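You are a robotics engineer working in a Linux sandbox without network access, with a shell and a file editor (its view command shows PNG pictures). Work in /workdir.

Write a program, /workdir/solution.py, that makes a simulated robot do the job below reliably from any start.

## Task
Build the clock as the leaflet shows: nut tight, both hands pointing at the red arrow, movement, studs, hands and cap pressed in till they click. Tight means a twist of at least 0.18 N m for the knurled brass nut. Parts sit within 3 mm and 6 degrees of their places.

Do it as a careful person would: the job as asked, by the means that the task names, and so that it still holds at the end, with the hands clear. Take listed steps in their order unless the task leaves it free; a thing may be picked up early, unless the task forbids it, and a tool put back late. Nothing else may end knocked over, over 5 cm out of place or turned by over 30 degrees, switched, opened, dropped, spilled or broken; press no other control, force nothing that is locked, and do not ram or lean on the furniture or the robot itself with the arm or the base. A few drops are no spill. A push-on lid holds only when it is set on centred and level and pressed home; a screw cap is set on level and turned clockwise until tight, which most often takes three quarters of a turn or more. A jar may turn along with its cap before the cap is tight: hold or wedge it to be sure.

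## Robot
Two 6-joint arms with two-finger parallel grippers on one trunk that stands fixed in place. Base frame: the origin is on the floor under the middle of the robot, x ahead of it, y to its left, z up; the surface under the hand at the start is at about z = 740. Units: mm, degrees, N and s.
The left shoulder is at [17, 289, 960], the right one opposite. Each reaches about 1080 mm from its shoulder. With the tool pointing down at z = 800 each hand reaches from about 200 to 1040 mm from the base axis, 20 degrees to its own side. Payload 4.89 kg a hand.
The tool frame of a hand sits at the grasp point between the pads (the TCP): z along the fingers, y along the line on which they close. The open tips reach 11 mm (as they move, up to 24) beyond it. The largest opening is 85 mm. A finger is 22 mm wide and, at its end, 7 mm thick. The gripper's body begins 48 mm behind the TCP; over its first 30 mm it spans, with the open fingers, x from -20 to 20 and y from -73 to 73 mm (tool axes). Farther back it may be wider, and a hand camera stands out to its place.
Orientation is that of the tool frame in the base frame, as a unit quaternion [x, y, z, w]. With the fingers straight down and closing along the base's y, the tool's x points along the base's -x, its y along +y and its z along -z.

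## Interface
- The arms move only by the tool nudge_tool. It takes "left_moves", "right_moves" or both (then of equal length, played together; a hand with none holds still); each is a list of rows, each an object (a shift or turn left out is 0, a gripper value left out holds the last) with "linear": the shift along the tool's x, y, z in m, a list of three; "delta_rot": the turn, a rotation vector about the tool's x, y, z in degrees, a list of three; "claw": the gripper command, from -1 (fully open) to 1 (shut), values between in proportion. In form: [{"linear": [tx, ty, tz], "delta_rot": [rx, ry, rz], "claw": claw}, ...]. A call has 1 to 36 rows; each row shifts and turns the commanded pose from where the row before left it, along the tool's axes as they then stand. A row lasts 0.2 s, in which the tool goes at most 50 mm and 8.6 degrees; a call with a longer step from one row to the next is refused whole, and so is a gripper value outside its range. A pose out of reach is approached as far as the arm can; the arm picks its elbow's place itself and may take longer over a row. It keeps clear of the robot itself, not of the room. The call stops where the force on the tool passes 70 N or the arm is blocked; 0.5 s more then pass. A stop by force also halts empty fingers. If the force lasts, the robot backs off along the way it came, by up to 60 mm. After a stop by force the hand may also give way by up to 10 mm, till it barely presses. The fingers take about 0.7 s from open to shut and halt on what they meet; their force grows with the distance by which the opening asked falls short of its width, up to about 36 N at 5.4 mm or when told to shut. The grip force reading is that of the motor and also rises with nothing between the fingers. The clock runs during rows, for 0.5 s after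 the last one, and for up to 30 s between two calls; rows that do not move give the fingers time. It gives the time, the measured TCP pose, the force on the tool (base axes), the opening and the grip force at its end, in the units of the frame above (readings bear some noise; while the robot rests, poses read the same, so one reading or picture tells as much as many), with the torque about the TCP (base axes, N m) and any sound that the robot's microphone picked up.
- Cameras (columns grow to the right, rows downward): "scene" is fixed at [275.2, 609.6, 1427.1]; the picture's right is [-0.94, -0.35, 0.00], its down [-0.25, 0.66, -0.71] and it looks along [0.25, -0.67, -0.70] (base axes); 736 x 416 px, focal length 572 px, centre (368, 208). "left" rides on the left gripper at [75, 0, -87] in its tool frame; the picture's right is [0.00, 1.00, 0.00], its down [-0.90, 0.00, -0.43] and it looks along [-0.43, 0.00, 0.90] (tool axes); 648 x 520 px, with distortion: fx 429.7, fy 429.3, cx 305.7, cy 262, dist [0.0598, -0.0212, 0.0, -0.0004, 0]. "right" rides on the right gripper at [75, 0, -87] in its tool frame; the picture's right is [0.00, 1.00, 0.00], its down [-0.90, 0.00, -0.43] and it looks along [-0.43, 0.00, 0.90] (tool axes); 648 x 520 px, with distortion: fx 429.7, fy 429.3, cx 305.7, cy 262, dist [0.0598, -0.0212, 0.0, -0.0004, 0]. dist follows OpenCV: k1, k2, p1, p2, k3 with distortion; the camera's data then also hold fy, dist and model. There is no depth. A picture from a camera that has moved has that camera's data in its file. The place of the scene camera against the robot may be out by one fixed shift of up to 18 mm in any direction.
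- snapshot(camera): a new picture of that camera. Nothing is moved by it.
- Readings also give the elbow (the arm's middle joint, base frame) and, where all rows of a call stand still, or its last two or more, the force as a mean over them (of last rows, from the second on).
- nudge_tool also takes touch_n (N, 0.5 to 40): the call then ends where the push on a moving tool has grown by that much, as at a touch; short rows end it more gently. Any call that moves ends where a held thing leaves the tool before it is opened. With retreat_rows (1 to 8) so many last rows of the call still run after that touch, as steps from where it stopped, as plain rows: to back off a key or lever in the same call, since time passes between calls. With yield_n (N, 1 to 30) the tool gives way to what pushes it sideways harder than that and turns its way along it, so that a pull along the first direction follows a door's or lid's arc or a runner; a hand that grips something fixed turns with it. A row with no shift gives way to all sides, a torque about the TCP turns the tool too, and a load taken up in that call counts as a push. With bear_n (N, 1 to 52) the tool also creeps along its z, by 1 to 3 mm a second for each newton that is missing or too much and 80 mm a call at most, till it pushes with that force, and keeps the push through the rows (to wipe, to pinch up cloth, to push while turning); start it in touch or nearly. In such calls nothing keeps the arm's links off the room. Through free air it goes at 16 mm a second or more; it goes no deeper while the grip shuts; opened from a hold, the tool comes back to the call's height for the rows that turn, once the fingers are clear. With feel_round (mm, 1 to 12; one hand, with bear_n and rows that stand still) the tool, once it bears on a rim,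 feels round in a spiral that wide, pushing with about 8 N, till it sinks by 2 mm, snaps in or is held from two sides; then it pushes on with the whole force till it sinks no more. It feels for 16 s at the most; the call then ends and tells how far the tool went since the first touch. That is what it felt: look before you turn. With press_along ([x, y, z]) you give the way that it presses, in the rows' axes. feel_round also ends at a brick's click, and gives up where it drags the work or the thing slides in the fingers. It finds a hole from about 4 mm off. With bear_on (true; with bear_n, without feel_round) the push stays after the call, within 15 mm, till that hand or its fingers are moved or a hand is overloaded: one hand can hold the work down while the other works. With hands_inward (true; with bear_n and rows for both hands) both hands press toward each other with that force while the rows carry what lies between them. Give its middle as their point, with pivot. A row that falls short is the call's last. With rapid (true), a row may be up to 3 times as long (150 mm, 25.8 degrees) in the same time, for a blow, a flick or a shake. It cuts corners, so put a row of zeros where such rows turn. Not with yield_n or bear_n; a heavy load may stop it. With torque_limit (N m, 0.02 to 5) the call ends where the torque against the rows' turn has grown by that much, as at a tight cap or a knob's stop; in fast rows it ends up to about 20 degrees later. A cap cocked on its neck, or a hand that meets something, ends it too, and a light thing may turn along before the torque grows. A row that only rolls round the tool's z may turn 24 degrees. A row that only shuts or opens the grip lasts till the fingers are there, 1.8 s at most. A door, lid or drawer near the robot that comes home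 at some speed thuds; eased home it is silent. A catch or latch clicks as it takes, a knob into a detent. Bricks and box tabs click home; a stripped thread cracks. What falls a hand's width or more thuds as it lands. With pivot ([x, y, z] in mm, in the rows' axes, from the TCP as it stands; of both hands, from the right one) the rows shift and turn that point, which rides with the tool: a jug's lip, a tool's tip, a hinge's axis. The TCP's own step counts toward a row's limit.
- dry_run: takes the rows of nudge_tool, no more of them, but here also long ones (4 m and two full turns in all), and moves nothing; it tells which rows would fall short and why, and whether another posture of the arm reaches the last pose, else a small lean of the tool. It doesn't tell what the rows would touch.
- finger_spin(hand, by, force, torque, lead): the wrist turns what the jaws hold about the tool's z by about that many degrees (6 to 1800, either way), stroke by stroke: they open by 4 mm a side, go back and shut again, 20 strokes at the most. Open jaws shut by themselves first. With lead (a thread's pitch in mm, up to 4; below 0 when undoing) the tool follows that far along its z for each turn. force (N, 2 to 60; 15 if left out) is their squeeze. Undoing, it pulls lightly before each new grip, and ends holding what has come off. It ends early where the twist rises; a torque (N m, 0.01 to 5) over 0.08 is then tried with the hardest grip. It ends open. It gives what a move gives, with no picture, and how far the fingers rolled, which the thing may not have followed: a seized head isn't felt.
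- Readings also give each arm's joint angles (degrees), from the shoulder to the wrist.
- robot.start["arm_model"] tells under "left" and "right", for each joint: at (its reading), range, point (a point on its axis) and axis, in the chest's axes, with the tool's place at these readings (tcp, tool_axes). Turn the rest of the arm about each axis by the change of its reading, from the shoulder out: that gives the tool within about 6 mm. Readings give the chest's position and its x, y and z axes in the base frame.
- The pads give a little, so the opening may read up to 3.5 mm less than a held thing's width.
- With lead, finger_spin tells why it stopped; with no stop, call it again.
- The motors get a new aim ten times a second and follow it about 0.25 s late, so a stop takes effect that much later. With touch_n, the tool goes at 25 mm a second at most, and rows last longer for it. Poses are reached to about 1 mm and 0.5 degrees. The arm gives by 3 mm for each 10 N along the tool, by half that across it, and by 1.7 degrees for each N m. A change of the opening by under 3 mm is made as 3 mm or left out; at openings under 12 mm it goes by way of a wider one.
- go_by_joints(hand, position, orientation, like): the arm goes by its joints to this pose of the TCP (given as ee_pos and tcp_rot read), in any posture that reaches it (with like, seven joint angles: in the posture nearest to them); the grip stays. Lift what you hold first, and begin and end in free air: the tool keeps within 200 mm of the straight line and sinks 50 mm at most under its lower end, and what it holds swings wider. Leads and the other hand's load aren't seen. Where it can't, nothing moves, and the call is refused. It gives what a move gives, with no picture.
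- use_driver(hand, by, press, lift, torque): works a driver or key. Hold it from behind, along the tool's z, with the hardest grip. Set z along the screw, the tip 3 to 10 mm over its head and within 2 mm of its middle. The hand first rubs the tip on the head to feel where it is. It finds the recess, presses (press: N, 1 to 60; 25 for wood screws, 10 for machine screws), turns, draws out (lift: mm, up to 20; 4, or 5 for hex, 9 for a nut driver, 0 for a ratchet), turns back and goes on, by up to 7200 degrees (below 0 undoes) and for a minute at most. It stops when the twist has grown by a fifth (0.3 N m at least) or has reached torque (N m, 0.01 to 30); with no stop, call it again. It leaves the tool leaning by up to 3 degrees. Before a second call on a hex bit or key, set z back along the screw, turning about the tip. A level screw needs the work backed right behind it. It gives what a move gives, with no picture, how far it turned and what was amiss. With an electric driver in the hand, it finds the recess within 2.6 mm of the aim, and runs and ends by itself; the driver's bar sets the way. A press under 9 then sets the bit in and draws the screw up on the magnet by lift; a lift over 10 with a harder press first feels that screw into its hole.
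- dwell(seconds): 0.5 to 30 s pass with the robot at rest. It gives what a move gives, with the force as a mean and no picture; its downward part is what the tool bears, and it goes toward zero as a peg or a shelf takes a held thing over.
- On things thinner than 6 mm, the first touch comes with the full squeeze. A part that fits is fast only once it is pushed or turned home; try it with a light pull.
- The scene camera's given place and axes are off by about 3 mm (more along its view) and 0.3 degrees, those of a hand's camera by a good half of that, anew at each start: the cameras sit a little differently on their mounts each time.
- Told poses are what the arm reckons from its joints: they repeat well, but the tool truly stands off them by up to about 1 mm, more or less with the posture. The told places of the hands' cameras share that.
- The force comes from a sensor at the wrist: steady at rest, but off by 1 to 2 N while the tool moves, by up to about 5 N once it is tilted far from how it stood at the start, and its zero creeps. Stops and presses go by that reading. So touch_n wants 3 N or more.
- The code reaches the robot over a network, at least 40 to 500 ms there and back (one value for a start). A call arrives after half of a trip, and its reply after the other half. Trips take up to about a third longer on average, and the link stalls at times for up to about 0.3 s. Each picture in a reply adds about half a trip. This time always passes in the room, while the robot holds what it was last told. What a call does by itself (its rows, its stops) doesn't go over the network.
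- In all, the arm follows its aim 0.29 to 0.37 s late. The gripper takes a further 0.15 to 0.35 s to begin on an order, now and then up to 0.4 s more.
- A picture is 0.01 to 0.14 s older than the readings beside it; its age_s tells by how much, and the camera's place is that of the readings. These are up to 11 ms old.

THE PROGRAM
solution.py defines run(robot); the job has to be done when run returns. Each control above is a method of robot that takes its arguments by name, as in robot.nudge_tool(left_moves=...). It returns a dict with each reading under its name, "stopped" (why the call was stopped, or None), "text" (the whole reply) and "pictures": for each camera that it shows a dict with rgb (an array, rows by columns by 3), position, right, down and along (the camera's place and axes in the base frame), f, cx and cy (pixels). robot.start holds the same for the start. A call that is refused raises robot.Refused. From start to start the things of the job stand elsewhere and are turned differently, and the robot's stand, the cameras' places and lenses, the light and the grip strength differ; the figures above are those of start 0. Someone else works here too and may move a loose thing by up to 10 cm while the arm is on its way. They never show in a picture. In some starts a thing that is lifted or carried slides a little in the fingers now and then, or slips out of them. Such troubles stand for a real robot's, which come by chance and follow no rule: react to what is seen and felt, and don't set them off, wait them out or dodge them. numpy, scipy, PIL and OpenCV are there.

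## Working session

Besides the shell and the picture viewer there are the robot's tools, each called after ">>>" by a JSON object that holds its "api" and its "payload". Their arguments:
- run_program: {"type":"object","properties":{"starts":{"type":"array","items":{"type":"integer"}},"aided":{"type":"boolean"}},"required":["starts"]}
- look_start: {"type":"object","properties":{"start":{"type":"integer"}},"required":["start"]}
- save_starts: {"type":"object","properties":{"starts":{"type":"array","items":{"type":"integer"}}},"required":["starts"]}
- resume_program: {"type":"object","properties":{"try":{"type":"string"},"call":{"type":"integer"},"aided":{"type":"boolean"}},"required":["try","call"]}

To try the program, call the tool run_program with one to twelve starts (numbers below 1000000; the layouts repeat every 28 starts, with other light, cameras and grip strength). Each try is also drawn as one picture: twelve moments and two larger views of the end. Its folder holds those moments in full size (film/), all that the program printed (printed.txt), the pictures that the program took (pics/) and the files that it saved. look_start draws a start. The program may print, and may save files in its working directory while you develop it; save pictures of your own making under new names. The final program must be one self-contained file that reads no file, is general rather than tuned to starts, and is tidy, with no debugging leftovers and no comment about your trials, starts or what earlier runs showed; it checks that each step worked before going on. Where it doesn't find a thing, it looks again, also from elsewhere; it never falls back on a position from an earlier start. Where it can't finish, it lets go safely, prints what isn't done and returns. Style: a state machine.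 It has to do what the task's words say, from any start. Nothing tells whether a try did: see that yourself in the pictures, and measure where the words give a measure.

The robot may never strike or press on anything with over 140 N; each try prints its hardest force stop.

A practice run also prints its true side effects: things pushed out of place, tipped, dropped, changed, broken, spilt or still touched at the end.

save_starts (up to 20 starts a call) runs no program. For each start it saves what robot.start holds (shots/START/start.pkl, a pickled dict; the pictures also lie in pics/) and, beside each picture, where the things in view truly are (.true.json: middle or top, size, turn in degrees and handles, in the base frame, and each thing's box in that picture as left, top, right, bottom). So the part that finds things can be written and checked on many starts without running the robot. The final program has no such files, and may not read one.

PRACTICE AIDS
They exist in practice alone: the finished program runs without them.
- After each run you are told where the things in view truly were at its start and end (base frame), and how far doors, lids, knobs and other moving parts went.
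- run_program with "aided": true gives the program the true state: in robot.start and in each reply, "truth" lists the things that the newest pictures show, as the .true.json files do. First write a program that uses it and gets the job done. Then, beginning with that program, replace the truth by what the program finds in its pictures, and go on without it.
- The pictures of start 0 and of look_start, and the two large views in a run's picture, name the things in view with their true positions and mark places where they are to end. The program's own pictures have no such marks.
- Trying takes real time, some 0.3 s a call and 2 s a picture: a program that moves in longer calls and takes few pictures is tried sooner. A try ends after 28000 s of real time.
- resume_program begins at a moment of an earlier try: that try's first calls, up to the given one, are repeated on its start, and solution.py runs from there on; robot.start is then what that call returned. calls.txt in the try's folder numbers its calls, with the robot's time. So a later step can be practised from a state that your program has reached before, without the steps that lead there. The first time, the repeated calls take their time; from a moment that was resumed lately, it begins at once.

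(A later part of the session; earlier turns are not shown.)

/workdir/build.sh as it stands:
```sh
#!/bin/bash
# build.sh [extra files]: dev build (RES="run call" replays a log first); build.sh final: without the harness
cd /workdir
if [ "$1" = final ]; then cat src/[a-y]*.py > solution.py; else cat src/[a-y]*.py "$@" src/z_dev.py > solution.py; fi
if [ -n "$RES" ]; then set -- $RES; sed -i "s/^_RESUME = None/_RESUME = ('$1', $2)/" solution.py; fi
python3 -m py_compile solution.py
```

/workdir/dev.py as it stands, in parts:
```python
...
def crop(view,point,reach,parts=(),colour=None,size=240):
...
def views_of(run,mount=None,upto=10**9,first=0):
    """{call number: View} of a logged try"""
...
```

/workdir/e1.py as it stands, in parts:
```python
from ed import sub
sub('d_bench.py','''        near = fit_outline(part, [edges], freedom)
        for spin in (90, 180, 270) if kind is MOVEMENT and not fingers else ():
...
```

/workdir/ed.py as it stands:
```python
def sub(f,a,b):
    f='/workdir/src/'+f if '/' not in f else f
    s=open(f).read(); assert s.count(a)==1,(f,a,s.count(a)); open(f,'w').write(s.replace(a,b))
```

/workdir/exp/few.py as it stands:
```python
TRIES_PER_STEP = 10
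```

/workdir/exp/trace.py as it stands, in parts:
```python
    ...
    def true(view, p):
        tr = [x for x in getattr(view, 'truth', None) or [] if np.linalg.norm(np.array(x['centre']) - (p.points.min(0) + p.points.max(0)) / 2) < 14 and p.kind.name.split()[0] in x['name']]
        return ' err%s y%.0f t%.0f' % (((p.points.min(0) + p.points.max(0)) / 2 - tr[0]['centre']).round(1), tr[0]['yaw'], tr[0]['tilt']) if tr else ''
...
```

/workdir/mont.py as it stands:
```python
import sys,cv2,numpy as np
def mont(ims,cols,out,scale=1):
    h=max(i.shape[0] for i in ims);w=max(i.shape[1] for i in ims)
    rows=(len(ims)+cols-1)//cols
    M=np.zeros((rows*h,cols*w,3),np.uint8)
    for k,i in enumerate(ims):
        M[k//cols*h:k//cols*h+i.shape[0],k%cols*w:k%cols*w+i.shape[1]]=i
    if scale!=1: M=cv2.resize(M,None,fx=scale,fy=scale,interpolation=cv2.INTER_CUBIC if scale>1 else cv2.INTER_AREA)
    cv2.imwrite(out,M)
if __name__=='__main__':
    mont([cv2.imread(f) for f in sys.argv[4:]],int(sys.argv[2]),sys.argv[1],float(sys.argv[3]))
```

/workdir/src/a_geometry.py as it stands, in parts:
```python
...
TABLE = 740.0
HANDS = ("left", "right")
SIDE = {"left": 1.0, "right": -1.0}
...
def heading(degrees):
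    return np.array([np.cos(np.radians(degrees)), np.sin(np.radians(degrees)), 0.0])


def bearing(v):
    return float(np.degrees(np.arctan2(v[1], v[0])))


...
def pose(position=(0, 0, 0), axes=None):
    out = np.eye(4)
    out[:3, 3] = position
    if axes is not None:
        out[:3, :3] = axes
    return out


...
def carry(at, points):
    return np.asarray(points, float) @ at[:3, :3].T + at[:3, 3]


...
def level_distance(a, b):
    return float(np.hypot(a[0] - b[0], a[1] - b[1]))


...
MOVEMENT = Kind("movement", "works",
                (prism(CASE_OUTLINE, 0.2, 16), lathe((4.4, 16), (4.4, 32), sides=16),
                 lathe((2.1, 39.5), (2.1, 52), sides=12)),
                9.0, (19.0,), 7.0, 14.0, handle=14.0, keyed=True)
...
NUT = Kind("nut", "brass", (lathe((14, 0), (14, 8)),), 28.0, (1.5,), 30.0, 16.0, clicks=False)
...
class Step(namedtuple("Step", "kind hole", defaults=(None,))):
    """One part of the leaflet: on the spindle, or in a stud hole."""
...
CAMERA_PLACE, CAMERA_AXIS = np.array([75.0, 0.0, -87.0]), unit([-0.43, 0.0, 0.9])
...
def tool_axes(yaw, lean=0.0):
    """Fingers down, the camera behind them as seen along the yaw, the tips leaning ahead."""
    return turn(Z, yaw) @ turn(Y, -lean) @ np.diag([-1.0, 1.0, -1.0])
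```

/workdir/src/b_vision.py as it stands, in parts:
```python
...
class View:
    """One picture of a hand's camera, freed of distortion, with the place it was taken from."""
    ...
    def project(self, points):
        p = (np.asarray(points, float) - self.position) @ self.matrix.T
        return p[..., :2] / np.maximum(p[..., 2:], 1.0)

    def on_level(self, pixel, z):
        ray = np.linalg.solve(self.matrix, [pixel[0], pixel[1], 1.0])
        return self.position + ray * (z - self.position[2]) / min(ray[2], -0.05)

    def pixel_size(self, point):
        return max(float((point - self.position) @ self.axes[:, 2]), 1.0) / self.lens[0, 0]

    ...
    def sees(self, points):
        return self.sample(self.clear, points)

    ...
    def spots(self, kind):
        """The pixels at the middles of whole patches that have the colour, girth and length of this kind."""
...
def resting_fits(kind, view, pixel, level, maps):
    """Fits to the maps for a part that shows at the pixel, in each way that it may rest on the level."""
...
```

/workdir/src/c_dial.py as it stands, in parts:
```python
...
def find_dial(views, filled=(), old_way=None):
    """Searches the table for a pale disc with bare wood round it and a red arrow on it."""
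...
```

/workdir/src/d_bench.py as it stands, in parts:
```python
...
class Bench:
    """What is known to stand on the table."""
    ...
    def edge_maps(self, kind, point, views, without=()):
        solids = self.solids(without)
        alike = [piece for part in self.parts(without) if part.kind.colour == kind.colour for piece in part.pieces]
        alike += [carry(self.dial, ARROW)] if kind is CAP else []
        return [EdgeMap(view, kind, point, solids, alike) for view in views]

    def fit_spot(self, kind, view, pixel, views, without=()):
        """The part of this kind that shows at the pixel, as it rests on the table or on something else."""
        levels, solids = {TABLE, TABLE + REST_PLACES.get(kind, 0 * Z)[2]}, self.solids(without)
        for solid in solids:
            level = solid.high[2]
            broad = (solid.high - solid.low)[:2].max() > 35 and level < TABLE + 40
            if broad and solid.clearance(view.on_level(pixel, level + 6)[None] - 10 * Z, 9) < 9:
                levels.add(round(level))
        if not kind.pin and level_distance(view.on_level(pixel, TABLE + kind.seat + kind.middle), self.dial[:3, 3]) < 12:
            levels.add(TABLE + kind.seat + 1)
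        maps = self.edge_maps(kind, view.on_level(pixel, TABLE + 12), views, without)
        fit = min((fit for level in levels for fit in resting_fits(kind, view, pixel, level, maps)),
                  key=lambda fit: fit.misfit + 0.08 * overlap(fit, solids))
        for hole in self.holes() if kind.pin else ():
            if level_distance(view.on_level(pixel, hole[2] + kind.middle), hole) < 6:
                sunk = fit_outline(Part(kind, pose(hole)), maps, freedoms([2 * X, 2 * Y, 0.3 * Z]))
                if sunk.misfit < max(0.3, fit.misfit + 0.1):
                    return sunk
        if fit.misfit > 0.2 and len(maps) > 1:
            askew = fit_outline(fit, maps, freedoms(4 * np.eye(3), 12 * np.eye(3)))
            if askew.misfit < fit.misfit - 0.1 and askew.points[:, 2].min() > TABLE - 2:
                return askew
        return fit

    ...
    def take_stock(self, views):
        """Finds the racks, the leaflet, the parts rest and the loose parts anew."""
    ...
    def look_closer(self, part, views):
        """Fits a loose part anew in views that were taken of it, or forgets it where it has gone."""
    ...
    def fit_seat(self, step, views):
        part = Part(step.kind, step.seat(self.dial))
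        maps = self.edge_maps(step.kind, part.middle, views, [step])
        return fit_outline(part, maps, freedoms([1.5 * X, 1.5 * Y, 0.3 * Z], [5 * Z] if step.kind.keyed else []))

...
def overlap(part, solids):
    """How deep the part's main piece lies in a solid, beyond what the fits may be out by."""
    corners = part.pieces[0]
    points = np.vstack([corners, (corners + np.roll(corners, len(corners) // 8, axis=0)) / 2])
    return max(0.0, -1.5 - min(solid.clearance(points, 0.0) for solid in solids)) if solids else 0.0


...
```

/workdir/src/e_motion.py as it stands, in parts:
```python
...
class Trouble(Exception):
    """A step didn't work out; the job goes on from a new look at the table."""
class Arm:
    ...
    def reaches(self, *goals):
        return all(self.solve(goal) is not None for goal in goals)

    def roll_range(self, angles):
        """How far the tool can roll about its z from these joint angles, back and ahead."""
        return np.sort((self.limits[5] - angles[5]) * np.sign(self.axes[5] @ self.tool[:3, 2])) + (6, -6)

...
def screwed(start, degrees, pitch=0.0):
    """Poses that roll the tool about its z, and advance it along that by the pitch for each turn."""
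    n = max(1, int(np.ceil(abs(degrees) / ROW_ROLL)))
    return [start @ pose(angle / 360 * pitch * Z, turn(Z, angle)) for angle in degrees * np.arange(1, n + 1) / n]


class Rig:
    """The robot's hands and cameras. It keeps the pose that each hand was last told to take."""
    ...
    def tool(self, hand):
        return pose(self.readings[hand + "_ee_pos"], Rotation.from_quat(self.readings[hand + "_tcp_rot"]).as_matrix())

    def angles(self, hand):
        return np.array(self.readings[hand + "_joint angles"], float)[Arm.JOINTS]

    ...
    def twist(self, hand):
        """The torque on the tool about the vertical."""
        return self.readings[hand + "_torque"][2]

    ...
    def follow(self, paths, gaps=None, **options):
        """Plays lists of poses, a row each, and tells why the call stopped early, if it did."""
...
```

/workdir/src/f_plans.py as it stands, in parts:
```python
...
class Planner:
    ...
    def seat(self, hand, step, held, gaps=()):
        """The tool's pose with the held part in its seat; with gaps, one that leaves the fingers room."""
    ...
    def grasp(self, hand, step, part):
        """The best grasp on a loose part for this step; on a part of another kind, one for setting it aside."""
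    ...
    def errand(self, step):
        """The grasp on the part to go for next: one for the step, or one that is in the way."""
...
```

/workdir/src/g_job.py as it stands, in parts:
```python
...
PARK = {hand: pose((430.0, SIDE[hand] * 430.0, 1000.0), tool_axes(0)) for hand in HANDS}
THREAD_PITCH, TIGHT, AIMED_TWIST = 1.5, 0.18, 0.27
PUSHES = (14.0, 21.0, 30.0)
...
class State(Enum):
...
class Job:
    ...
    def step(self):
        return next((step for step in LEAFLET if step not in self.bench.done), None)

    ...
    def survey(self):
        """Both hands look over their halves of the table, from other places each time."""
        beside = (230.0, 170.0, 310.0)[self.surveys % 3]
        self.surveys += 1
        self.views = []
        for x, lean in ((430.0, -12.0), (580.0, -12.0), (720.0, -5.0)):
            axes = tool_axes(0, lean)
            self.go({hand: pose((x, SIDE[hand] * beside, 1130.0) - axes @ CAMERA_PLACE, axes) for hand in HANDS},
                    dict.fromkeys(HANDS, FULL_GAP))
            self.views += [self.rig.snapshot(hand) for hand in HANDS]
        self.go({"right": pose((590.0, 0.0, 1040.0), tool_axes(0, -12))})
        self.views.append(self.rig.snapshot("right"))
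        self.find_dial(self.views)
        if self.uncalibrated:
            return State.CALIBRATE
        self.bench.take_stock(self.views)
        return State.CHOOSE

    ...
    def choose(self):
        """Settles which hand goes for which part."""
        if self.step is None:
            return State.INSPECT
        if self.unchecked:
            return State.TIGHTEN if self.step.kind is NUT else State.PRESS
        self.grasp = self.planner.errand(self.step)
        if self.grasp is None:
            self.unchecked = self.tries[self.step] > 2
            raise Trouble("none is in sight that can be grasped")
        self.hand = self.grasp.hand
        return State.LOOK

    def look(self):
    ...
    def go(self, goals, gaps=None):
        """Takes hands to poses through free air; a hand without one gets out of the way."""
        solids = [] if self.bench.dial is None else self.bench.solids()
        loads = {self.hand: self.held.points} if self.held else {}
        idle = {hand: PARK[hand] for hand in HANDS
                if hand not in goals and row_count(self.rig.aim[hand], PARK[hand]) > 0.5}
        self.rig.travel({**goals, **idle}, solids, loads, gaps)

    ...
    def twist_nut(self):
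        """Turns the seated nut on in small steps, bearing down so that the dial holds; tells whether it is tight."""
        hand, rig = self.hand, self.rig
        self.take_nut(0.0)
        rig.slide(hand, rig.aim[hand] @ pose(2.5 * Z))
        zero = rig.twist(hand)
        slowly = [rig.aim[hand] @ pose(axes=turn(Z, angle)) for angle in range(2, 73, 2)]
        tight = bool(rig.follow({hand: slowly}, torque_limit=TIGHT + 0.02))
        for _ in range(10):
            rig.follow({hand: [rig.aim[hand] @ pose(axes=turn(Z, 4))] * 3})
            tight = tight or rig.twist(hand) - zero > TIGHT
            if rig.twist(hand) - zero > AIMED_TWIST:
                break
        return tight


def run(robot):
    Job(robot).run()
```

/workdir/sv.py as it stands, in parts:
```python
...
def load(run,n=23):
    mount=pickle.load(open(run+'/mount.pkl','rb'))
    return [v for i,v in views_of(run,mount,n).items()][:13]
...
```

```bash
cd /workdir; cat src/c_dial.py; cat tab.py; ls shots | wc -l; ls shots/0; cat lg.py tr.sh nt.sh endv.py
```

```text
# ---------------------------------------------------------------- the dial

DIAL = lathe((DIAL_RADIUS, 0), (DIAL_RADIUS, DIAL_HEIGHT), sides=48)
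ARROW_RING = 48.5
ARROW = prism([(ARROW_RING + 13, 0), (ARROW_RING - 7, 9), (ARROW_RING - 7, -9)], DIAL_HEIGHT)


def hole_sightings(view, dial, slack=4.0):
    """The stud holes that show empty in the view, as {number: pixel of the hole's middle}."""
    step, found = 0.2, {}
    for k, place in enumerate(hole_places(dial) - HOLE_CHAMFER * Z):
        radius = hole_kind(k).pin / 2 + 0.15
        half = radius + slack + 1
        corner, n = place - half * (X + Y), int(2 * half / step)
        if not view.sees([place + (radius + 1) * heading(a) for a in range(0, 360, 60)]).all():
            continue
        patch = view.flatten(view.rgb, corner, (n, n), step)[..., 0]
        low, high = np.percentile(patch, [2, 70])
        if low > 0.62 * high:
            continue
        dark = (patch < (low + high) / 2).astype(np.uint8)
        _, _, stats, centres = cv2.connectedComponentsWithStats(dark)
        for (x, y, w, h, area), centre in zip(stats[1:], centres[1:]):
            whole = x > 0 and y > 0 and x + w < n and y + h < n
            round_ = abs(w - h) * step < 1.2 and area > 0.7 * w * h
            if whole and round_ and abs(np.sqrt(area / np.pi) * step - radius) < 0.5:
                found[k] = view.project(corner + step * np.r_[centre, 0])
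    return found


def rim_sightings(view, dial, slack=6.0):
    """Pixels of the dial's upper edge, where it stands against the table."""
    top = carry(dial, DIAL_HEIGHT * Z)
    radii = np.arange(DIAL_RADIUS - slack, DIAL_RADIUS + slack, 0.25)
    pixels = []
    for a in range(0, 360, 4):
        line = top + radii[:, None] * heading(a)
        if (view.position - line[0]) @ heading(a) > 0 or not view.sees(line[::8]).all():
            continue
        at = view.project(line).astype(np.float32)[None]
        score = cv2.remap(view.score("pale"), at[..., 0], at[..., 1], cv2.INTER_LINEAR)[0]
        pale = np.flatnonzero(score > 0)
        if len(pale) > 6 and pale[-1] < len(radii) - 4 and len(pale) == pale[-1] + 1:
            pixels.append(at[0, pale[-1]] / 2 + at[0, pale[-1] + 1] / 2)
    return pixels


def arrow_bearing(views, top, otherwise):
    """The way from the dial's middle to its red arrow, where that shows."""
    bearings = [bearing(place - top) for view in views for place, area in view.blobs("red", top[2])
                if abs(level_distance(place, top) - ARROW_RING) < 7 and 55 < area < 240]
    if not bearings:
        return otherwise
    return bearings[0] + float(np.median(wrapped(np.array(bearings) - bearings[0])))


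def stud_sightings(view, dial, filled, slack):
    """The studs that show in the filled holes, as {number: pixel of the hole's middle}."""
    found = {}
    for k in filled:
        part = Part(hole_kind(k), Step(hole_kind(k), k).seat(dial))
        if view.sees(part.points).all():
            edges = EdgeMap(view, part.kind, part.middle, [Solid(carry(dial, DIAL))])
            part = fit_outline(part, [edges], freedoms([slack * X, slack * Y]), 6)
            if part.misfit < 0.35:
                found[k] = view.project(part.pose[:3, 3] - HOLE_CHAMFER * Z)
    return found


def refine_dial(dial, views, filled=(), slack=4.0):
    """The dial's pose from its holes, studs and rim, or None if it doesn't show within slack of there."""
    holes = [(view, k, pixel, spread) for view in views
             for found, spread in ((hole_sightings(view, dial, slack), 0.15),
                                   (stud_sightings(view, dial, filled, slack), 0.5))
             for k, pixel in found.items()]
    rim = [(view, pixel) for view in views for pixel in rim_sightings(view, dial, slack + 2)]
    if len(holes) < 2 and len(rim) < 10:
        return None
    rim_from = np.array([view.position for view, _ in rim]).reshape(-1, 3)
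    rim_rays = np.array([view.on_level(pixel, TABLE) for view, pixel in rim]).reshape(-1, 3) - rim_from
    spreads = np.array([spread for *_, spread in holes for _ in "xy"] + [0.8] * len(rim))

    def placed(x):
        return pose([dial[0, 3] + x[0], dial[1, 3] + x[1], TABLE + x[2]], turn(Z, x[3]) @ dial[:3, :3])

    def errors(x):
        at = placed(x)
        places = hole_places(at) - HOLE_CHAMFER * Z
        of_holes = [(view.on_level(pixel, places[k, 2]) - places[k])[:2] for view, k, pixel, _ in holes]
        points = rim_from + rim_rays * ((at[2, 3] + DIAL_HEIGHT - rim_from[:, 2]) / rim_rays[:, 2])[:, None]
        of_rim = np.hypot(*(points - at[:3, 3])[:, :2].T) - DIAL_RADIUS + 0.35
        return np.r_[np.concatenate(of_holes + [of_rim]) / spreads, x / (8.0, 8.0, 0.5, 3.0)]

    start = least_squares(errors, np.zeros(4), loss="soft_l1").x
    result = least_squares(errors, start, loss="cauchy")
    return placed(result.x) if np.median(np.abs(result.fun[:-4]) * spreads) < 0.3 * slack else None


def find_dial(views, filled=(), old_way=None):
    """Searches the table for a pale disc with bare wood round it and a red arrow on it."""
    corner, size, step = np.array([200.0, -600.0, TABLE + DIAL_HEIGHT]), (225, 300), 4.0
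    pale, seen = coverage(views, "pale", corner, size, step)
    radius = np.hypot(*np.mgrid[-28:29, -28:29]) * step
    disc, ring = (radius > 30) & (radius < DIAL_RADIUS - 2), (radius > DIAL_RADIUS + 3) & (radius < 112)
    kernel = (disc / disc.sum() - ring / ring.sum()).astype(np.float32)
    match = cv2.filter2D((pale + 0.05) / (seen + 0.1), -1, kernel)
    for _ in range(3):
        row, column = np.unravel_index(np.argmax(match), match.shape)
        if match[row, column] < 0.4:
            break
        cv2.circle(match, (int(column), int(row)), 12, 0, -1)
        dial = pose(corner + step * np.array([column, row, 0]) - DIAL_HEIGHT * Z)
        for _ in range(2):
            way = arrow_bearing(views, carry(dial, DIAL_HEIGHT * Z), old_way)
            dial = None if way is None else refine_dial(pose(dial[:3, 3], turn(Z, way)), views, filled, 8.0)
            if dial is None:
                break
        else:
            return dial
    return None


def mount_error(dial, views):
    """The error of a hand camera's given place and axes, from the dial's holes in several views."""
    sightings = [hole_sightings(view, dial, 7.0) for view in views]
    if sum(len(found) >= 5 for found in sightings) < 3:
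        return None

    def errors(x):
        places = hole_places(pose(dial[:3, 3] * (1, 1, 0) + TABLE * Z + x[6:9], turn(Z, x[9]) @ dial[:3, :3]))
        out = [x[:6] / (3.0, 3.0, 3.0, 0.25, 0.25, 0.25), x[8:9] / 0.3]
        for view, found in zip(views, sightings):
            view.correct(x[:6])
            out += [(view.project(places[k] - HOLE_CHAMFER * Z) - pixel) / 0.5 for k, pixel in found.items()]
        return np.concatenate(out)

    result = least_squares(errors, np.zeros(10), loss="soft_l1")
    return result.x[:6] if np.median(np.abs(result.fun)) < 1.0 else None
import json,sys,pickle
for s in range(0,30):
    T={}
    for c in ['scene','left','right']:
        for t in json.load(open(f'shots/{s}/pics/000_{c}.true.json'))['things']:
            T[(t['name'],tuple(t['centre']))]=t
    out=[]
    for (n,c),t in T.items():
        ab={'marbled clock dial':'DIAL','yellow centre cover':'COV','steel washer':'W','small orange stud':'o','large teal stud':'T','clock movement':'MOV'}.get(n,n)
        out.append(f"{ab}({c[0]:.0f},{c[1]:.0f},{c[2]-740:.0f}|"+(f"y{t['yaw']:.0f} " if ab not in 'oTW' else '')+f"t{t['tilt']})")
    print(s,len(out),' '.join(out))
40
pics
start.pkl
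import pickle,sys
def calls(run):
    out=[]
    with open(run+'/log.pkl','rb') as f:
        while True:
            try: out.append(pickle.load(f))
            except EOFError: return out
if __name__=='__main__':
    for i,(n,kw,r) in enumerate(calls(sys.argv[1])):
        ex=[l.split('; the comm')[0] for l in r['text'].split('\n') if not l.startswith(('left_','right_','chest','time_s','left j','right j'))]
        if n!='snapshot' and i and ex: print(i,n,{k:v for k,v in kw.items() if 'moves' not in k},ex)
#!/bin/bash
# tr.sh run...: troubles and the unusual
for r in "$@"; do [ -f runs/$r/notes.txt ] || continue; echo "== $r $(grep twist_nut runs/$r/notes.txt | awk '{printf "%s %s ", $3,$4}') aside:$(grep -c '\] SET_ASIDE' runs/$r/notes.txt) feel:$(grep -c feel_in runs/$r/notes.txt) $(grep 'fit_seat.*hand' runs/$r/notes.txt | tail -2 | awk '{printf "%s ", $8}') $(grep '\] PRESS' runs/$r/notes.txt | grep -v nut | cut -c1-26 | tr '\n' ';') $(grep -c 'crack\|thud' runs/$r/notes.txt)"; grep -v "^\[[0-9]*\]    \|^\[[0-9]*\] [A-Z_]* " runs/$r/notes.txt | sed 's/ stud at//g; s/ o.clock//g' | cut -c1-130; done
#!/bin/bash
# nt.sh run: condensed notes
grep -v "errand\|locate_dial True\| adjust\|LOOK\|     G(\|CHECK\|take_nut" runs/$1/notes.txt | sed 's/it sank and bears again, or is held from two sides/sank/; s/ stud at//; s/ o.clock//; s/  */ /g' | cut -c1-${2:-130}
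# endv.py RUN...: the last picture of each try, cut to the dial
import sys,re
from dev import *
ims=[]
for run in sys.argv[1:]:
    L=calls('runs/'+run); c=[i for i,(n,k,r) in enumerate(L) if n=='snapshot'][-2:]
    for i in c[-1:] if len(sys.argv)>4 else c:
        im=cv2.imdecode(list(L[i][2]['pictures'].values())[0]['rgb'],1)[60:440,110:500,::-1].copy()
        cv2.putText(im,run[4:],(5,22),0,0.7,(0,0,255),2); ims.append(im)
mont(ims,min(4,len(ims)),'v/m.png',1 if len(ims)<5 else 0.8)
```

```bash
cd /workdir; cat > cov.py <<'E'
from dev import *
# extent of the things' places in all layouts
P=[]
for s in range(40):
    for c in ['scene','left','right']:
        for t in json.load(open(f'shots/{s}/pics/000_{c}.true.json'))['things']:
            if not any(w in t['name'] for w in ('leaflet',)): P.append(t['centre'])
P=np.array(P);print(P.min(0),P.max(0))
import collections
H=np.histogram2d(P[:,0],P[:,1],[np.arange(300,1101,50),np.arange(-600,601,100)])[0]; print(H.astype(int))
st=pickle.load(open('shots/0/start.pkl','rb'))
def fake(hand,tool):
    p=dict(st['pictures'][hand]); ax=tool[:3,:3]
    p['position']=carry(tool,CAMERA_PLACE); p['along']=ax@CAMERA_AXIS; p['right']=ax@Y
    return View(p,hand,tool,85.0)
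def cover(views,r):
    xs,ys=np.arange(300,1021,30),np.arange(-540,541,30)
    out=np.zeros((len(xs),len(ys)),int)
    ring=np.array([r*heading(a)+z*Z for a in range(0,360,30) for z in (0,14)])
    for v in views:
        for i,x in enumerate(xs):
            for j,y in enumerate(ys):
                p=np.array([x,y,TABLE])
                out[i,j]+= v.sees(p+ring).all() and v.pixel_size(p)<1.45
    for x,row in list(zip(xs,out))[::-1]: print('%4d'%x,''.join(str(k) if k else '.' for k in row[::-1]))
def views(rows,mid=((590.0,0.0,1040.0),0,-12)):
    V=[]
    for x,b,z,yaw,lean in rows:
        for h in HANDS:
            axes=tool_axes(SIDE[h]*yaw,lean); V.append(fake(h,pose((x,SIDE[h]*b,z)-axes@CAMERA_PLACE,axes)))
    V.append(fake('right',pose(mid[0],tool_axes(mid[1],mid[2]))))
    return V
if __name__=='__main__':
    for b in (230,170,310):
        print(b); cover(views([(430,b,1130,0,-12),(580,b,1130,0,-12),(720,b,1130,0,-5)]),34)
E
python3 cov.py; grep -h "left_ee_pos\|chest" -r shots/*/pics/*.json 2>/dev/null | head -2; python3 -c "
import pickle
for s in range(0,40,3):
    d=pickle.load(open(f'/workdir/shots/{s}/start.pkl','rb')); print(d['chest position'],d['chest axes'][0],d['left_ee_pos'],d['right_ee_pos'])"
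```

```text
[ 362. -381.  745.] [908. 386. 766.]
[[ 0  0  0  0  0  0  0  0  0  0  0  0]
 [ 0  0  0  0  0  3  0 12  0  0  0  0]
 [ 0  0  3  0  6  0 12  9  6  0  0  0]
 [ 0  0  9 15 48 15 12 42 30 12  0  0]
 [ 0  0  0 33 36 12 12 36 21  6  0  0]
 [ 0  0 24 69 78 18 15 57 45 18  0  0]
 [ 0  0  3 60 84 18 24 57 81 24  0  0]
 [ 0  0 24 60 51 30 18 63 69  9  0  0]
 [ 0  0  6 63 27  6 12 54 66  0  0  0]
 [ 0  0  3 45  6  6 36 33 36 21  0  0]
 [ 0  0  6 18  0 12  6 15 24  6  0  0]
 [ 0  0  0  9  0  0  3  0  6  0  0  0]
 [ 0  0  0  0  0  0  0  0  0  6  0  0]
 [ 0  0  0  0  0  0  0  0  0  0  0  0]
 [ 0  0  0  0  0  0  0  0  0  0  0  0]
 [ 0  0  0  0  0  0  0  0  0  0  0  0]]
230
1020 .......11111111.......11111111.......
 990 .......11111111.......11111111.......
 960 .......11111111.......11111111.......
 930 .1.....11111111.1.....11111111.......
 900 .111...12222211..12...11222221...11..
 870 ..11111222222211233221122222221111...
 840 ..11111222222222233222222222221111...
 810 ..11111222222222233222222222221111...
 780 ..11111222222212222222122222221111...
 750 ...111123333321222222212333332111....
 720 ..1111133333332223222223333333111....
 690 ..12212334333333244323333333332121...
 660 ..11111223332222233222222332221111...
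 630 ..11111223333322222222233332221111...
 600 ..11111222333322222222233322221111...
 570 ..1111122233333223222233332222111....
 540 ..12212222333333244323333322222121...
 510 ..12222222333333344333333322222221...
 480 ..11111111222222222222222211111111...
 450 ..11111111222222222222222211111111...
 420 ...111111111111111111111111111111....
 390 ...111111111111111111111111111111....
 360 ...111111111111111111111111111111....
 330 .....................................
 300 .....................................
170
1020 .........11111111...11111111.........
 990 .........11111111...11111111.........
 960 .........11111111...11111111.........
 930 ...1.....11111211...11111111.........
 900 ...111...12222222...21222221...11....
 870 ....1111122222233333322222221111.....
 840 ....1111122222244333432222221111.....
 810 ....1111122222343333333222221111.....
 780 ....1111122222233333232222221111.....
 750 .....11112333333333323333332111......
 720 ....111113333335433334333333111......
 690 ....1221243333356535543333332121.....
 660 ....1111133322343333333223321111.....
 630 ....1111133333333333233333321111.....
 600 ....1111123333333333233333221111.....
 570 ....111112333334433333333322111......
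 540 ....1221223333345535433333222121.....
 510 ....1222223333345555433333222221.....
 480 ....1111112222223333222222111111.....
 450 ....1111112222223333222222111111.....
 420 .....11111111111222211111111111......
 390 .....11111111111222211111111111......
 360 .....11111111111222211111111111......
 330 .....................................
 300 .....................................
310
1020 ....11111111.............11111111....
 990 ....11111111.............11111111....
 960 ....11111111.............11111111....
 930 ....11111111.......1.....11111111....
 900 1...11222221...11..111...12222211...1
 870 1111122222221111111121111222222211111
 840 1111222222221112111122111222222221111
 810 1111122222221122111122211222222211111
 780 111112222222111211112211122222221111.
 750 111112333332111111111211123333321111.
 720 111123333333111111112211133333332111.
 690 2212333334332122111123212333333332121
 660 1111122223331122111122211332222211111
 630 111112222333222211112222233222221111.
 600 111112222233222211112222232222221111.
 570 111122222233222111112222232222222111.
 540 2212222222333232111123323322222222121
 510 2222222222333332111123333322222222221
 480 111111111122222211112222221111111111.
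 450 111111111122222211112222221111111111.
 420 111111111111111......111111111111111.
 390 111111111111111......111111111111111.
 360 111111111111111......111111111111111.
 330 .....................................
 300 .....................................
[0.1, -0.0, 960.0] [1.0, 0.0, 0.0] [548.2, 118.9, 1038.2] [616.8, -357.7, 991.7]
[-0.1, 0.0, 959.9] [1.0, 0.0, 0.0] [600.4, 297.9, 1037.6] [573.3, -257.0, 1060.6]
[0.1, 0.0, 960.0] [1.0, 0.0004, 0.0] [531.7, 175.7, 1006.9] [618.8, -341.6, 985.4]
[-0.1, -0.1, 959.9] [1.0, 0.0, 0.0] [656.9, 293.9, 981.8] [555.6, -236.1, 1060.6]
[-0.2, 0.0, 959.9] [1.0, 0.0, 0.0] [525.9, 194.5, 1081.8] [679.6, -270.1, 1033.5]
[-0.0, 0.2, 960.2] [1.0, 0.0, 0.0] [584.7, 249.6, 981.3] [537.4, -157.7, 1083.6]
[0.1, 0.0, 960.1] [1.0, 0.0, 0.0] [604.7, 292.5, 986.7] [630.5, -267.2, 993.2]
[0.1, 0.0, 960.0] [1.0, 0.0, 0.0] [612.3, 333.4, 1048.7] [529.4, -183.2, 1085.2]
[0.1, -0.0, 959.9] [1.0, 0.0, 0.0] [617.9, 94.9, 1041.7] [662.0, -417.3, 1062.0]
[-0.1, 0.1, 960.0] [1.0, 0.0, 0.0] [543.4, 137.2, 1055.6] [532.8, -285.2, 999.7]
[-0.2, 0.0, 960.0] [1.0, 0.0, 0.0] [545.6, 129.1, 1074.3] [619.5, -407.7, 1047.9]
[-0.2, 0.1, 960.1] [1.0, 0.0, 0.0] [520.0, 209.8, 983.8] [500.9, -251.8, 1084.3]
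[-0.1, -0.0, 960.1] [1.0, 0.0, 0.0] [625.4, 310.3, 1025.2] [530.2, -182.4, 1083.8]
[0.1, 0.0, 960.1] [1.0, 0.0, 0.0] [675.9, 197.3, 1010.9] [552.0, -285.6, 1019.4]
```

```bash
cd /workdir; cat > cov2.py <<'E'
from cov import *
class R: pass
r=R(); r.start=st; rig=Rig(r)
for rows in ([(390,240,1130,0,-15),(540,240,1130,0,-12),(730,380,1130,0,-5),(730,160,1130,0,-5)],):
  for d in (0,-45,45):
    rr=[(x,b+d,z,y,l) for x,b,z,y,l in rows]
    print(rr,[rig.arms['left'].reaches(pose((x,b,z)-tool_axes(y,l)@CAMERA_PLACE,tool_axes(y,l))) for x,b,z,y,l in rr])
    cover(views(rr),34)
E
python3 cov2.py | tail -75
```

```text
 960 ..111111121111111...111111121111111..
 930 ..122111121111211...122111121111111..
 900 .11122111211122221.12222111211121111.
 870 1111222222222212333331222222222211111
 840 1111222333333313333332233333332211111
 810 1111223333333233333332433333333111111
 780 1111122333333213333332133333332111111
 750 1111122333333212333322133333332111111
 720 1111122333333212333322133333332111111
 690 .1.....1121111.1121111.1111111.......
 660 .111..1123332121132211212332211..1...
 630 ..11111223333322222222233332221111...
 600 ..11111222333322222222233322221111...
 570 ..11111222333322222222233322221111...
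 540 ..11111222333322222222233322221111...
 510 ..11111222333322222222233322221111...
 480 ..12112222333332222322333322222111...
 450 ..11111111222222222222222211111111...
 420 ..11111111111111111111111111111111...
 390 ..11111111111111111111111111111111...
 360 ..11111111111111111111111111111111...
 330 ..11111111111111111111111111111111...
 300 ...111111111111111.111111111111111...
[(390, 195, 1130, 0, -15), (540, 195, 1130, 0, -12), (730, 335, 1130, 0, -5), (730, 115, 1130, 0, -5)] [True, True, True, True]
1020 ...1111111111111112111111111111111...
 990 ....11111111111111.11111111111111....
 960 ....11111111111111.11111111111111....
 930 ...1121111111211112121111111111111...
 900 1..1122211221233112123311221122111..1
 870 1111122222222332333343322222221111111
 840 1111112223333443333334433333221111111
 810 1111112233333354333335433333321111111
 780 1111112233333344333335333333321111111
 750 1111111223333333333333333333211111111
 720 1111111223333333333333333333211111111
 690 ...1....121111122111121111111........
 660 ...11...133322322212123223321...1....
 630 ...111112333333333332333333221111....
 600 ...111111233333233332233332211111....
 570 ....1111123333322332223333221111.....
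 540 ....1111123333322332223333221111.....
 510 ...11111223333323332233333221111.....
 480 ...122112233333334532333332221121....
 450 ...111111122222233332222221111111....
 420 ...111111111111122221111111111111....
 390 ....1111111111111221111111111111.....
 360 ....1111111111111221111111111111.....
 330 ....1111111111111221111111111111.....
 300 ....1111111111111221111111111111.....
[(390, 285, 1130, 0, -15), (540, 285, 1130, 0, -12), (730, 425, 1130, 0, -5), (730, 205, 1130, 0, -5)] [True, True, True, True]
1020 1111111111111111.....1111111111111111
 990 .11111111111111.......11111111111111.
 960 .11111111111111.......11111111111111.
 930 11211111111111111....1121111111111111
 900 11222112211221111121.1122211221122111
 870 1122222222221111333321122222222221111
 840 1112223333331112333322112333333221111
 810 1112233333332122233222213333333321111
 780 1112233333332112233222113333333321111
 750 1111223333321112233222111333333211111
 720 1111223333321112233222111333333211111
 690 1....11112111..1111211..11111111.....
 660 11...12223331.112112211.13322221...1.
 630 111112222333322221122222333222221111.
 600 111111222233222221122222232222211111.
 570 .1111122223322221111222223222221111..
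 540 .1111122223322221111222223222221111..
 510 11111222223322221112222233222221111..
 480 122112222233322321123322332222221121.
 450 111111111122222221122222221111111111.
 420 11111111111111111..11111111111111111.
 390 .111111111111111....111111111111111..
 360 .111111111111111....111111111111111..
 330 .111111111111111....111111111111111..
 300 .111111111111111....111111111111111..
```

```bash
cd /workdir; sed -i 's/for rows in .*/for rows in ([(400,240,1130,0,-15),(560,240,1130,0,-12),(710,370,1130,0,-5),(690,160,1130,0,-5)],):/; s/(0,-45,45)/(0,-45)/' cov2.py; python3 cov2.py
```

```text
[ 362. -381.  745.] [908. 386. 766.]
[[ 0  0  0  0  0  0  0  0  0  0  0  0]
 [ 0  0  0  0  0  3  0 12  0  0  0  0]
 [ 0  0  3  0  6  0 12  9  6  0  0  0]
 [ 0  0  9 15 48 15 12 42 30 12  0  0]
 [ 0  0  0 33 36 12 12 36 21  6  0  0]
 [ 0  0 24 69 78 18 15 57 45 18  0  0]
 [ 0  0  3 60 84 18 24 57 81 24  0  0]
 [ 0  0 24 60 51 30 18 63 69  9  0  0]
 [ 0  0  6 63 27  6 12 54 66  0  0  0]
 [ 0  0  3 45  6  6 36 33 36 21  0  0]
 [ 0  0  6 18  0 12  6 15 24  6  0  0]
 [ 0  0  0  9  0  0  3  0  6  0  0  0]
 [ 0  0  0  0  0  0  0  0  0  6  0  0]
 [ 0  0  0  0  0  0  0  0  0  0  0  0]
 [ 0  0  0  0  0  0  0  0  0  0  0  0]
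 [ 0  0  0  0  0  0  0  0  0  0  0  0]]
[(400, 240, 1130, 0, -15), (560, 240, 1130, 0, -12), (710, 370, 1130, 0, -5), (690, 160, 1130, 0, -5)] [True, True, True, True]
1020 ..1111111211111111.1111111121111111..
 990 ..111111121111111...111111121111111..
 960 ..111111121111111...111111121111111..
 930 ..111111121111111...111111121111111..
 900 ..121111121111311...122111121111111..
 870 1111221123333222311133223333211211111
 840 1111222333333313333332233333332211111
 810 1111222333333323333332333333332211111
 780 1111222333333313333332233333332211111
 750 1111122333333213333332133333332111111
 720 1111122333333212333322133333332111111
 690 1221122334333212344322133333332111111
 660 ..11122334443333444433333443332111...
 630 ..11111223333322222222233332221111...
 600 ..11111222333322222222233322221111...
 570 ..11111222333322222222233322221111...
 540 ..11111222333322222222233322221111...
 510 ..21111222333322223222233322221111...
 480 ..12222222333333322333333322222221...
 450 ..11111111222222222222222211111111...
 420 ..11111111111111111111111111111111...
 390 ..11111111111111111111111111111111...
 360 ..11111111111111111111111111111111...
 330 ..11111111111111111111111111111111...
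 300 ...11111111111111..11111111111111....
[(400, 195, 1130, 0, -15), (560, 195, 1130, 0, -12), (710, 325, 1130, 0, -5), (690, 115, 1130, 0, -5)] [True, True, True, True]
1020 ....11111122111111211111122111111....
 990 ....11111111111111211111111111111....
 960 ....11111111111111.11111111111111....
 930 ....11111112111111.21111111111111....
 900 ....12111112211111112111121111111....
 870 1111122212233442223232433322122111111
 840 1111122233333445333345433333322111111
 810 1111112233333454333345533333321111111
 780 1111112223333343333334333333221111111
 750 1111112223333343333334333333221111111
 720 111111223333334433333533333332111111.
 690 111221123433333444343433333331112111.
 660 ...111122444334455554343344321111....
 630 ...111112333333333332333333221111....
 600 ...111111233333233332233332211111....
 570 ....1111123333322332223333221111.....
 540 ....1111123333322332223333221111.....
 510 ...121112233333334332333332221111....
 480 ...122222233333345543333332222221....
 450 ...111111122222233332222221111111....
 420 ...11111111111112221111111111111.....
 390 ....1111111111111221111111111111.....
 360 ....1111111111111221111111111111.....
 330 ....1111111111111221111111111111.....
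 300 ....1111111111111221111111111111.....
```

```bash
cd /workdir; python3 - <<'E'
from ed import sub
sub('g_job.py','''        beside = (230.0, 170.0, 310.0)[self.surveys % 3]
        self.surveys += 1
        self.views = []
        for x, lean in ((430.0, -12.0), (580.0, -12.0), (720.0, -5.0)):
            axes = tool_axes(0, lean)
            self.go({hand: pose((x, SIDE[hand] * beside, 1130.0) - axes @ CAMERA_PLACE, axes) for hand in HANDS},
''','''        outward = (0.0, -35.0, 45.0)[self.surveys % 3]
        self.surveys += 1
        self.views = []
        for x, y, lean in LOOKOUTS:
            axes = tool_axes(0, lean)
            self.go({hand: pose((x, SIDE[hand] * (y + outward), 1130.0) - axes @ CAMERA_PLACE, axes) for hand in HANDS},
''')
sub('g_job.py','''THREAD_PITCH, TIGHT''','''LOOKOUTS = ((400.0, 240.0, -15.0), (560.0, 240.0, -12.0), (710.0, 370.0, -5.0), (690.0, 165.0, -5.0))   # x, y, lean
THREAD_PITCH, TIGHT''')
sub('g_job.py','''        if self.unchecked:
            return State.TIGHTEN if self.step.kind is NUT else State.PRESS
        self.grasp = self.planner.errand(self.step)
        if self.grasp is None:
            self.unchecked = self.tries[self.step] > 2
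            raise Trouble("none is in sight that can be grasped")
        self.hand = self.grasp.hand
        return State.LOOK
''','''        if not self.unchecked:
            self.grasp = self.planner.errand(self.step)
            if self.grasp is not None:
                self.hand = self.grasp.hand
                return State.LOOK
            if self.tries[self.step] <= 2:
                raise Trouble("none is in sight that can be grasped")
        return State.TIGHTEN if self.step.kind is NUT else State.PRESS
''')
sub('g_job.py','''"""Settles which hand goes for which part."""''','''"""Settles which hand goes for which part. One that isn't in sight may have fallen into its seat."""''')
sub('g_job.py','''            if rig.twist(hand) - zero > AIMED_TWIST:
                break
        return tight
''','''            if rig.twist(hand) - zero > AIMED_TWIST:
                return True
        # A weak grip slips on the knurl before that; it drags the nut farthest in one quick sweep.
        rig.follow({hand: screwed(rig.aim[hand], min(180.0, rig.arms[hand].roll_range(rig.angles(hand))[1]))})
        return tight
''')
E
./nt.sh 026_start36 170 | head -50
```

```text
[0] SURVEY movement t0
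[11] CALIBRATE movement t13
[23] take_stock dial [668.7 22.2 740. ] b-85.7 racks 2 rest True n=19 cov(839,21,8 t0 m0.10) mov(859,97,18 t90 m0.21) tea(689,-204,24 t0 m0.05) tea(799,192,14 t0 m0.10) t
[27] look_closer move([866.2 91.7 758. ] t90 b131 m0.19) err[ 5.9 -6. 0. ] y115 t90
[27] PICK movement t42
[31] touch 5N 0.1 
[32] grip left 35.9 28N
[33] HAND_OVER movement t77
[36] fit_held moved [-0. 0. 0.1] turn 0.6 m0.36 err[-0.6 4.9 -6.5] y90 t45
[37] touch 6N 0.0 
[38] grip right 9.6 28N
[42] SET_IN movement t104
[44] fit_held moved [0. 0. 0.] turn 0.0 m0.00
[45] movement: it slipped out of the fingers
[45] RECOVER movement t111
[47] SURVEY movement t115
[58] take_stock dial [669.2 22. 740.9] b-85.3 racks 2 rest True n=19 cov(840,20,6 t0 m0.16) mov(664,24,25 t0 m0.37) tea(689,-204,24 t0 m0.07) tea(800,192,14 t0 m0.08) tea
[62] look_closer move([666.5 22.9 756.8] t0 b-86 m0.33) err[-2.8 0.2 8.9] y-175 t0 cpu6
[62] PICK movement t174
[66] touch 5N 0.0 
[67] grip left 9.6 28N
[68] SET_IN movement t200
[70] fit_held moved [-0.2 0. -0.3] turn 0.2 m0.22 err[-3.7 1.2 8.4] y-174 t2
[72] touch 7N 22.7 stop
[75] fit_held moved [-0.1 -0.2 -0.1] turn 0.2 m0.17 err[-3.5 0.9 8.4] y-175 t1
[77] touch 7N 22.3 stop
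[80] fit_held moved [-0. -0.3 -0. ] turn 0.6 m0.18 err[-3.6 1. 8.5] y-174 t1
[82] touch 7N 22.5 stop
[83] movement: it doesn't go into its seat
[83] RECOVER movement t226
[84] SET_ASIDE movement t227
[86] touch 4N 13.8 stop
[88] SURVEY movement t238
[99] take_stock dial [669.6 22.3 740.2] b-85.4 racks 2 rest True n=19 cov(842,21,5 t0 m0.05) mov(483,18,8 t0 m0.06) tea(631,224,24 t0 m0.07) tea(799,191,14 t0 m0.09) tea(
[103] look_closer move([482.1 18.5 739.8] t0 b-89 m0.19) err[-1. -0.5 -0.1] y-179 t0
[103] PICK movement t297
[107] touch 5N -0.5 
[108] grip left 9.1 28N
[109] SET_IN movement t312
[111] fit_held moved [-0.3 -0.4 -0.4] turn 0.6 m0.12 err[-1. -0.6 0.6] y-174 t0
[113] touch 7N 7.1 stop
[114] touch 14N 15.1 stop
[115] touch 21N 18.4 stop heard: snap
[118] fit_seat movement m0.28 d0.3 turn 0.7
[122] look_closer cove([841.1 20.8 740.2] t0 b0 m0.08) err[-0.9 -1.2 0.2] y-39 t0
[122] PICK cover t338
[126] touch 5N 0.2 
[127] grip left 56.7 27N
[128] SET_IN cover t352
[130] fit_held moved [-0.3 -0.3 -0.5] turn 0.0 m0.07 err[-0.3 -0.9 0.7] y-35 t0
```

```bash
cd /workdir; python3 - <<'E'
from ed import sub
sub('d_bench.py','''        if not kind.pin and level_distance(view.on_level(pixel, TABLE + kind.seat + kind.middle), self.dial[:3, 3]) < 12:
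            levels.add(TABLE + kind.seat + 1)
        maps = self.edge_maps(kind, view.on_level(pixel, TABLE + 12), views, without)
        fit = min((fit for level in levels for fit in resting_fits(kind, view, pixel, level, maps)),
                  key=lambda fit: fit.misfit + 0.08 * overlap(fit, solids))
''','''        maps = self.edge_maps(kind, view.on_level(pixel, TABLE + 12), views, without)
        fit = min((fit for level in levels for fit in resting_fits(kind, view, pixel, level, maps)),
                  key=lambda fit: fit.misfit + 0.08 * overlap(fit, solids))
        over_seat = view.on_level(pixel, TABLE + kind.seat + kind.middle)
        if not kind.pin and level_distance(over_seat, self.dial[:3, 3]) < 12:
            seated = resting_fits(kind, view, pixel, TABLE + kind.seat + 1, maps)
            fit = min([fit] + [fit for fit in seated if fit.tilt < 15], key=lambda fit: fit.misfit)
''')
E
cat > t.py <<'E'
from dev import *
run='runs/026_start36'; mount=pickle.load(open(run+'/mount.pkl','rb'))
V=views_of(run,mount,62,47)
print(list(V))
vs=[v for i,v in V.items() if 47<i<=58]
b=Bench(); b.dial=find_dial(vs); b.take_stock(vs)
m=[p for p in b.loose if p.kind is MOVEMENT][0]; print(m.pose[:3,3],m.misfit)
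f=b.look_closer(m,[v for i,v in V.items() if i>58]); print(f.pose[:3,3],f.misfit,bearing(f.pose[:3,0]))
E
python3 t.py; ./nt.sh 026_start34 170 | grep -B14 -A10 "PRESS hour"
```

```text
[2, 3, 49, 50, 52, 53, 55, 56, 58, 60, 62]
[664.29  24.46 756.8 ] 0.37482690495352655
[666.47  22.9  756.8 ] 0.3347834028309506 -86.37535233269531
[473] fit_seat orange 11 m0.06 d0.1 turn 0.0
[477] look_closer hour([ 818.4 -165.4 756. ] t0 b-23 m0.13)
[477] PICK hour hand t1169
[481] touch 5N 0.6 
[482] grip right 16.7 29N
[483] SET_IN hour hand t1183
[485] fit_held moved [0. 0. 0.] turn 0.9 m0.05
[487] touch 7N 12.1 stop
[488] fit_held moved [-0. 0. -5.] turn 0.3 m0.10
[489] feel_in [-0.1, -0.4, -0.3] z805.1
[490] touch 14N 12.5 stop
[491] touch 21N 19.6 stop
[492] touch 30N 25.4 stop
[495] fit_seat hour hand m0.16 d1.3 turn 0.1
[495] PRESS hour hand t1226
[499] touch 4N 6.1 stop
[499] feel_top 2.08
[500] touch 14N 15.0 stop
[501] touch 21N 18.5 stop heard: snap
[506] look_closer minu([ 801.3 -207.2 756. ] t0 b-22 m0.16)
[506] PICK minute hand t1250
[510] touch 5N -0.1 
[511] grip right 14.4 29N
[512] SET_IN minute hand t1264
[514] fit_held moved [ 0.2 -0. 0.3] turn 0.5 m0.05
```

```bash
cd /workdir; cat >> t.py <<'E'
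vv=[v for i,v in V.items() if i>58]
view=vv[-1]; b.loose.remove(f)
px=sorted(view.spots(MOVEMENT),key=lambda p:np.linalg.norm(p-view.project(f.middle)))[0]
maps=b.edge_maps(MOVEMENT,view.on_level(px,752),vv)
fs=list(resting_fits(MOVEMENT,view,px,748,maps)); print([(x.pose[:3,3].round(1),round(x.tilt),round(x.misfit,2)) for x in fs])
g=b.fit_seat(Step(MOVEMENT),vv); print(g.pose[:3,3],g.misfit)
mont([crop(v,f.middle,45,[p],'works',330) for p in (f,g) for v in vv],4,'v/m.png',1)
E
python3 t.py
```

```text
[2, 3, 49, 50, 52, 53, 55, 56, 58, 60, 62]
[664.29  24.46 756.8 ] 0.37482690495352655
[666.47  22.9  756.8 ] 0.3347834028309506 -86.37535233269531
[(array([668.8,  21.9, 747.8]), 0, 0.34), (array([668.8,  21.9, 747.8]), 0, 0.34), (array([666.6,  22.7, 748.3]), 0, 0.42), (array([667.8,  22.3, 748.1]), 0, 0.41), (array([657.8,  27.1, 766. ]), 90, 0.61), (array([672.,  19., 766.]), 90, 0.68), (array([672.9,  20.1, 766. ]), 90, 0.7), (array([657.5,  27.3, 766. ]), 90, 0.6), (array([671.7,  18.5, 766. ]), 90, 0.67), (array([656.5,  26.6, 766. ]), 90, 0.61), (array([656.6,  26.6, 766. ]), 90, 0.58), (array([673.4,  18.4, 766. ]), 90, 0.67), (array([656.1,  25.9, 766. ]), 90, 0.6), (array([657.1,  26.5, 766. ]), 90, 0.59), (array([658.4,  26.9, 766. ]), 90, 0.64), (array([673.3,  19.2, 766. ]), 90, 0.67), (array([672.2,  17. , 765. ]), 90, 0.66), (array([660. ,  29.8, 765. ]), 90, 0.59), (array([672.6,  17.3, 765. ]), 90, 0.67), (array([657.8,  24.4, 765. ]), 90, 0.58), (array([658.5,  25.1, 765. ]), 90, 0.62), (array([660.5,  16.4, 765. ]), 90, 0.65)]
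[668.82  21.86 747.81] 0.33647452530852856
```

View /workdir/v/m.png

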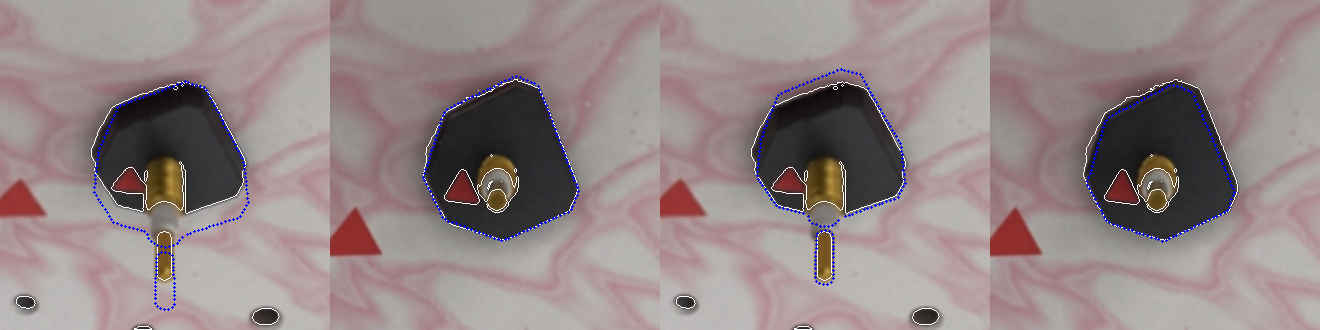

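```bash
cd /workdir; python3 - <<'E'
from ed import sub
sub('d_bench.py','''            seated = resting_fits(kind, view, pixel, TABLE + kind.seat + 1, maps)
            fit = min([fit] + [fit for fit in seated if fit.tilt < 15], key=lambda fit: fit.misfit)
''','''            seated = next(resting_fits(kind, view, pixel, TABLE + kind.seat + 1, maps))
            if seated.misfit < fit.misfit + 0.08:
                return seated
''')
E
python3 t.py | head -3; ./build.sh exp/trace.py exp/few.py
```

```text
[2, 3, 49, 50, 52, 53, 55, 56, 58, 60, 62]
[664.29  24.46 756.8 ] 0.37482690495352655
[668.81  21.88 747.8 ] 0.3395009105929262 -84.76550008367289
```

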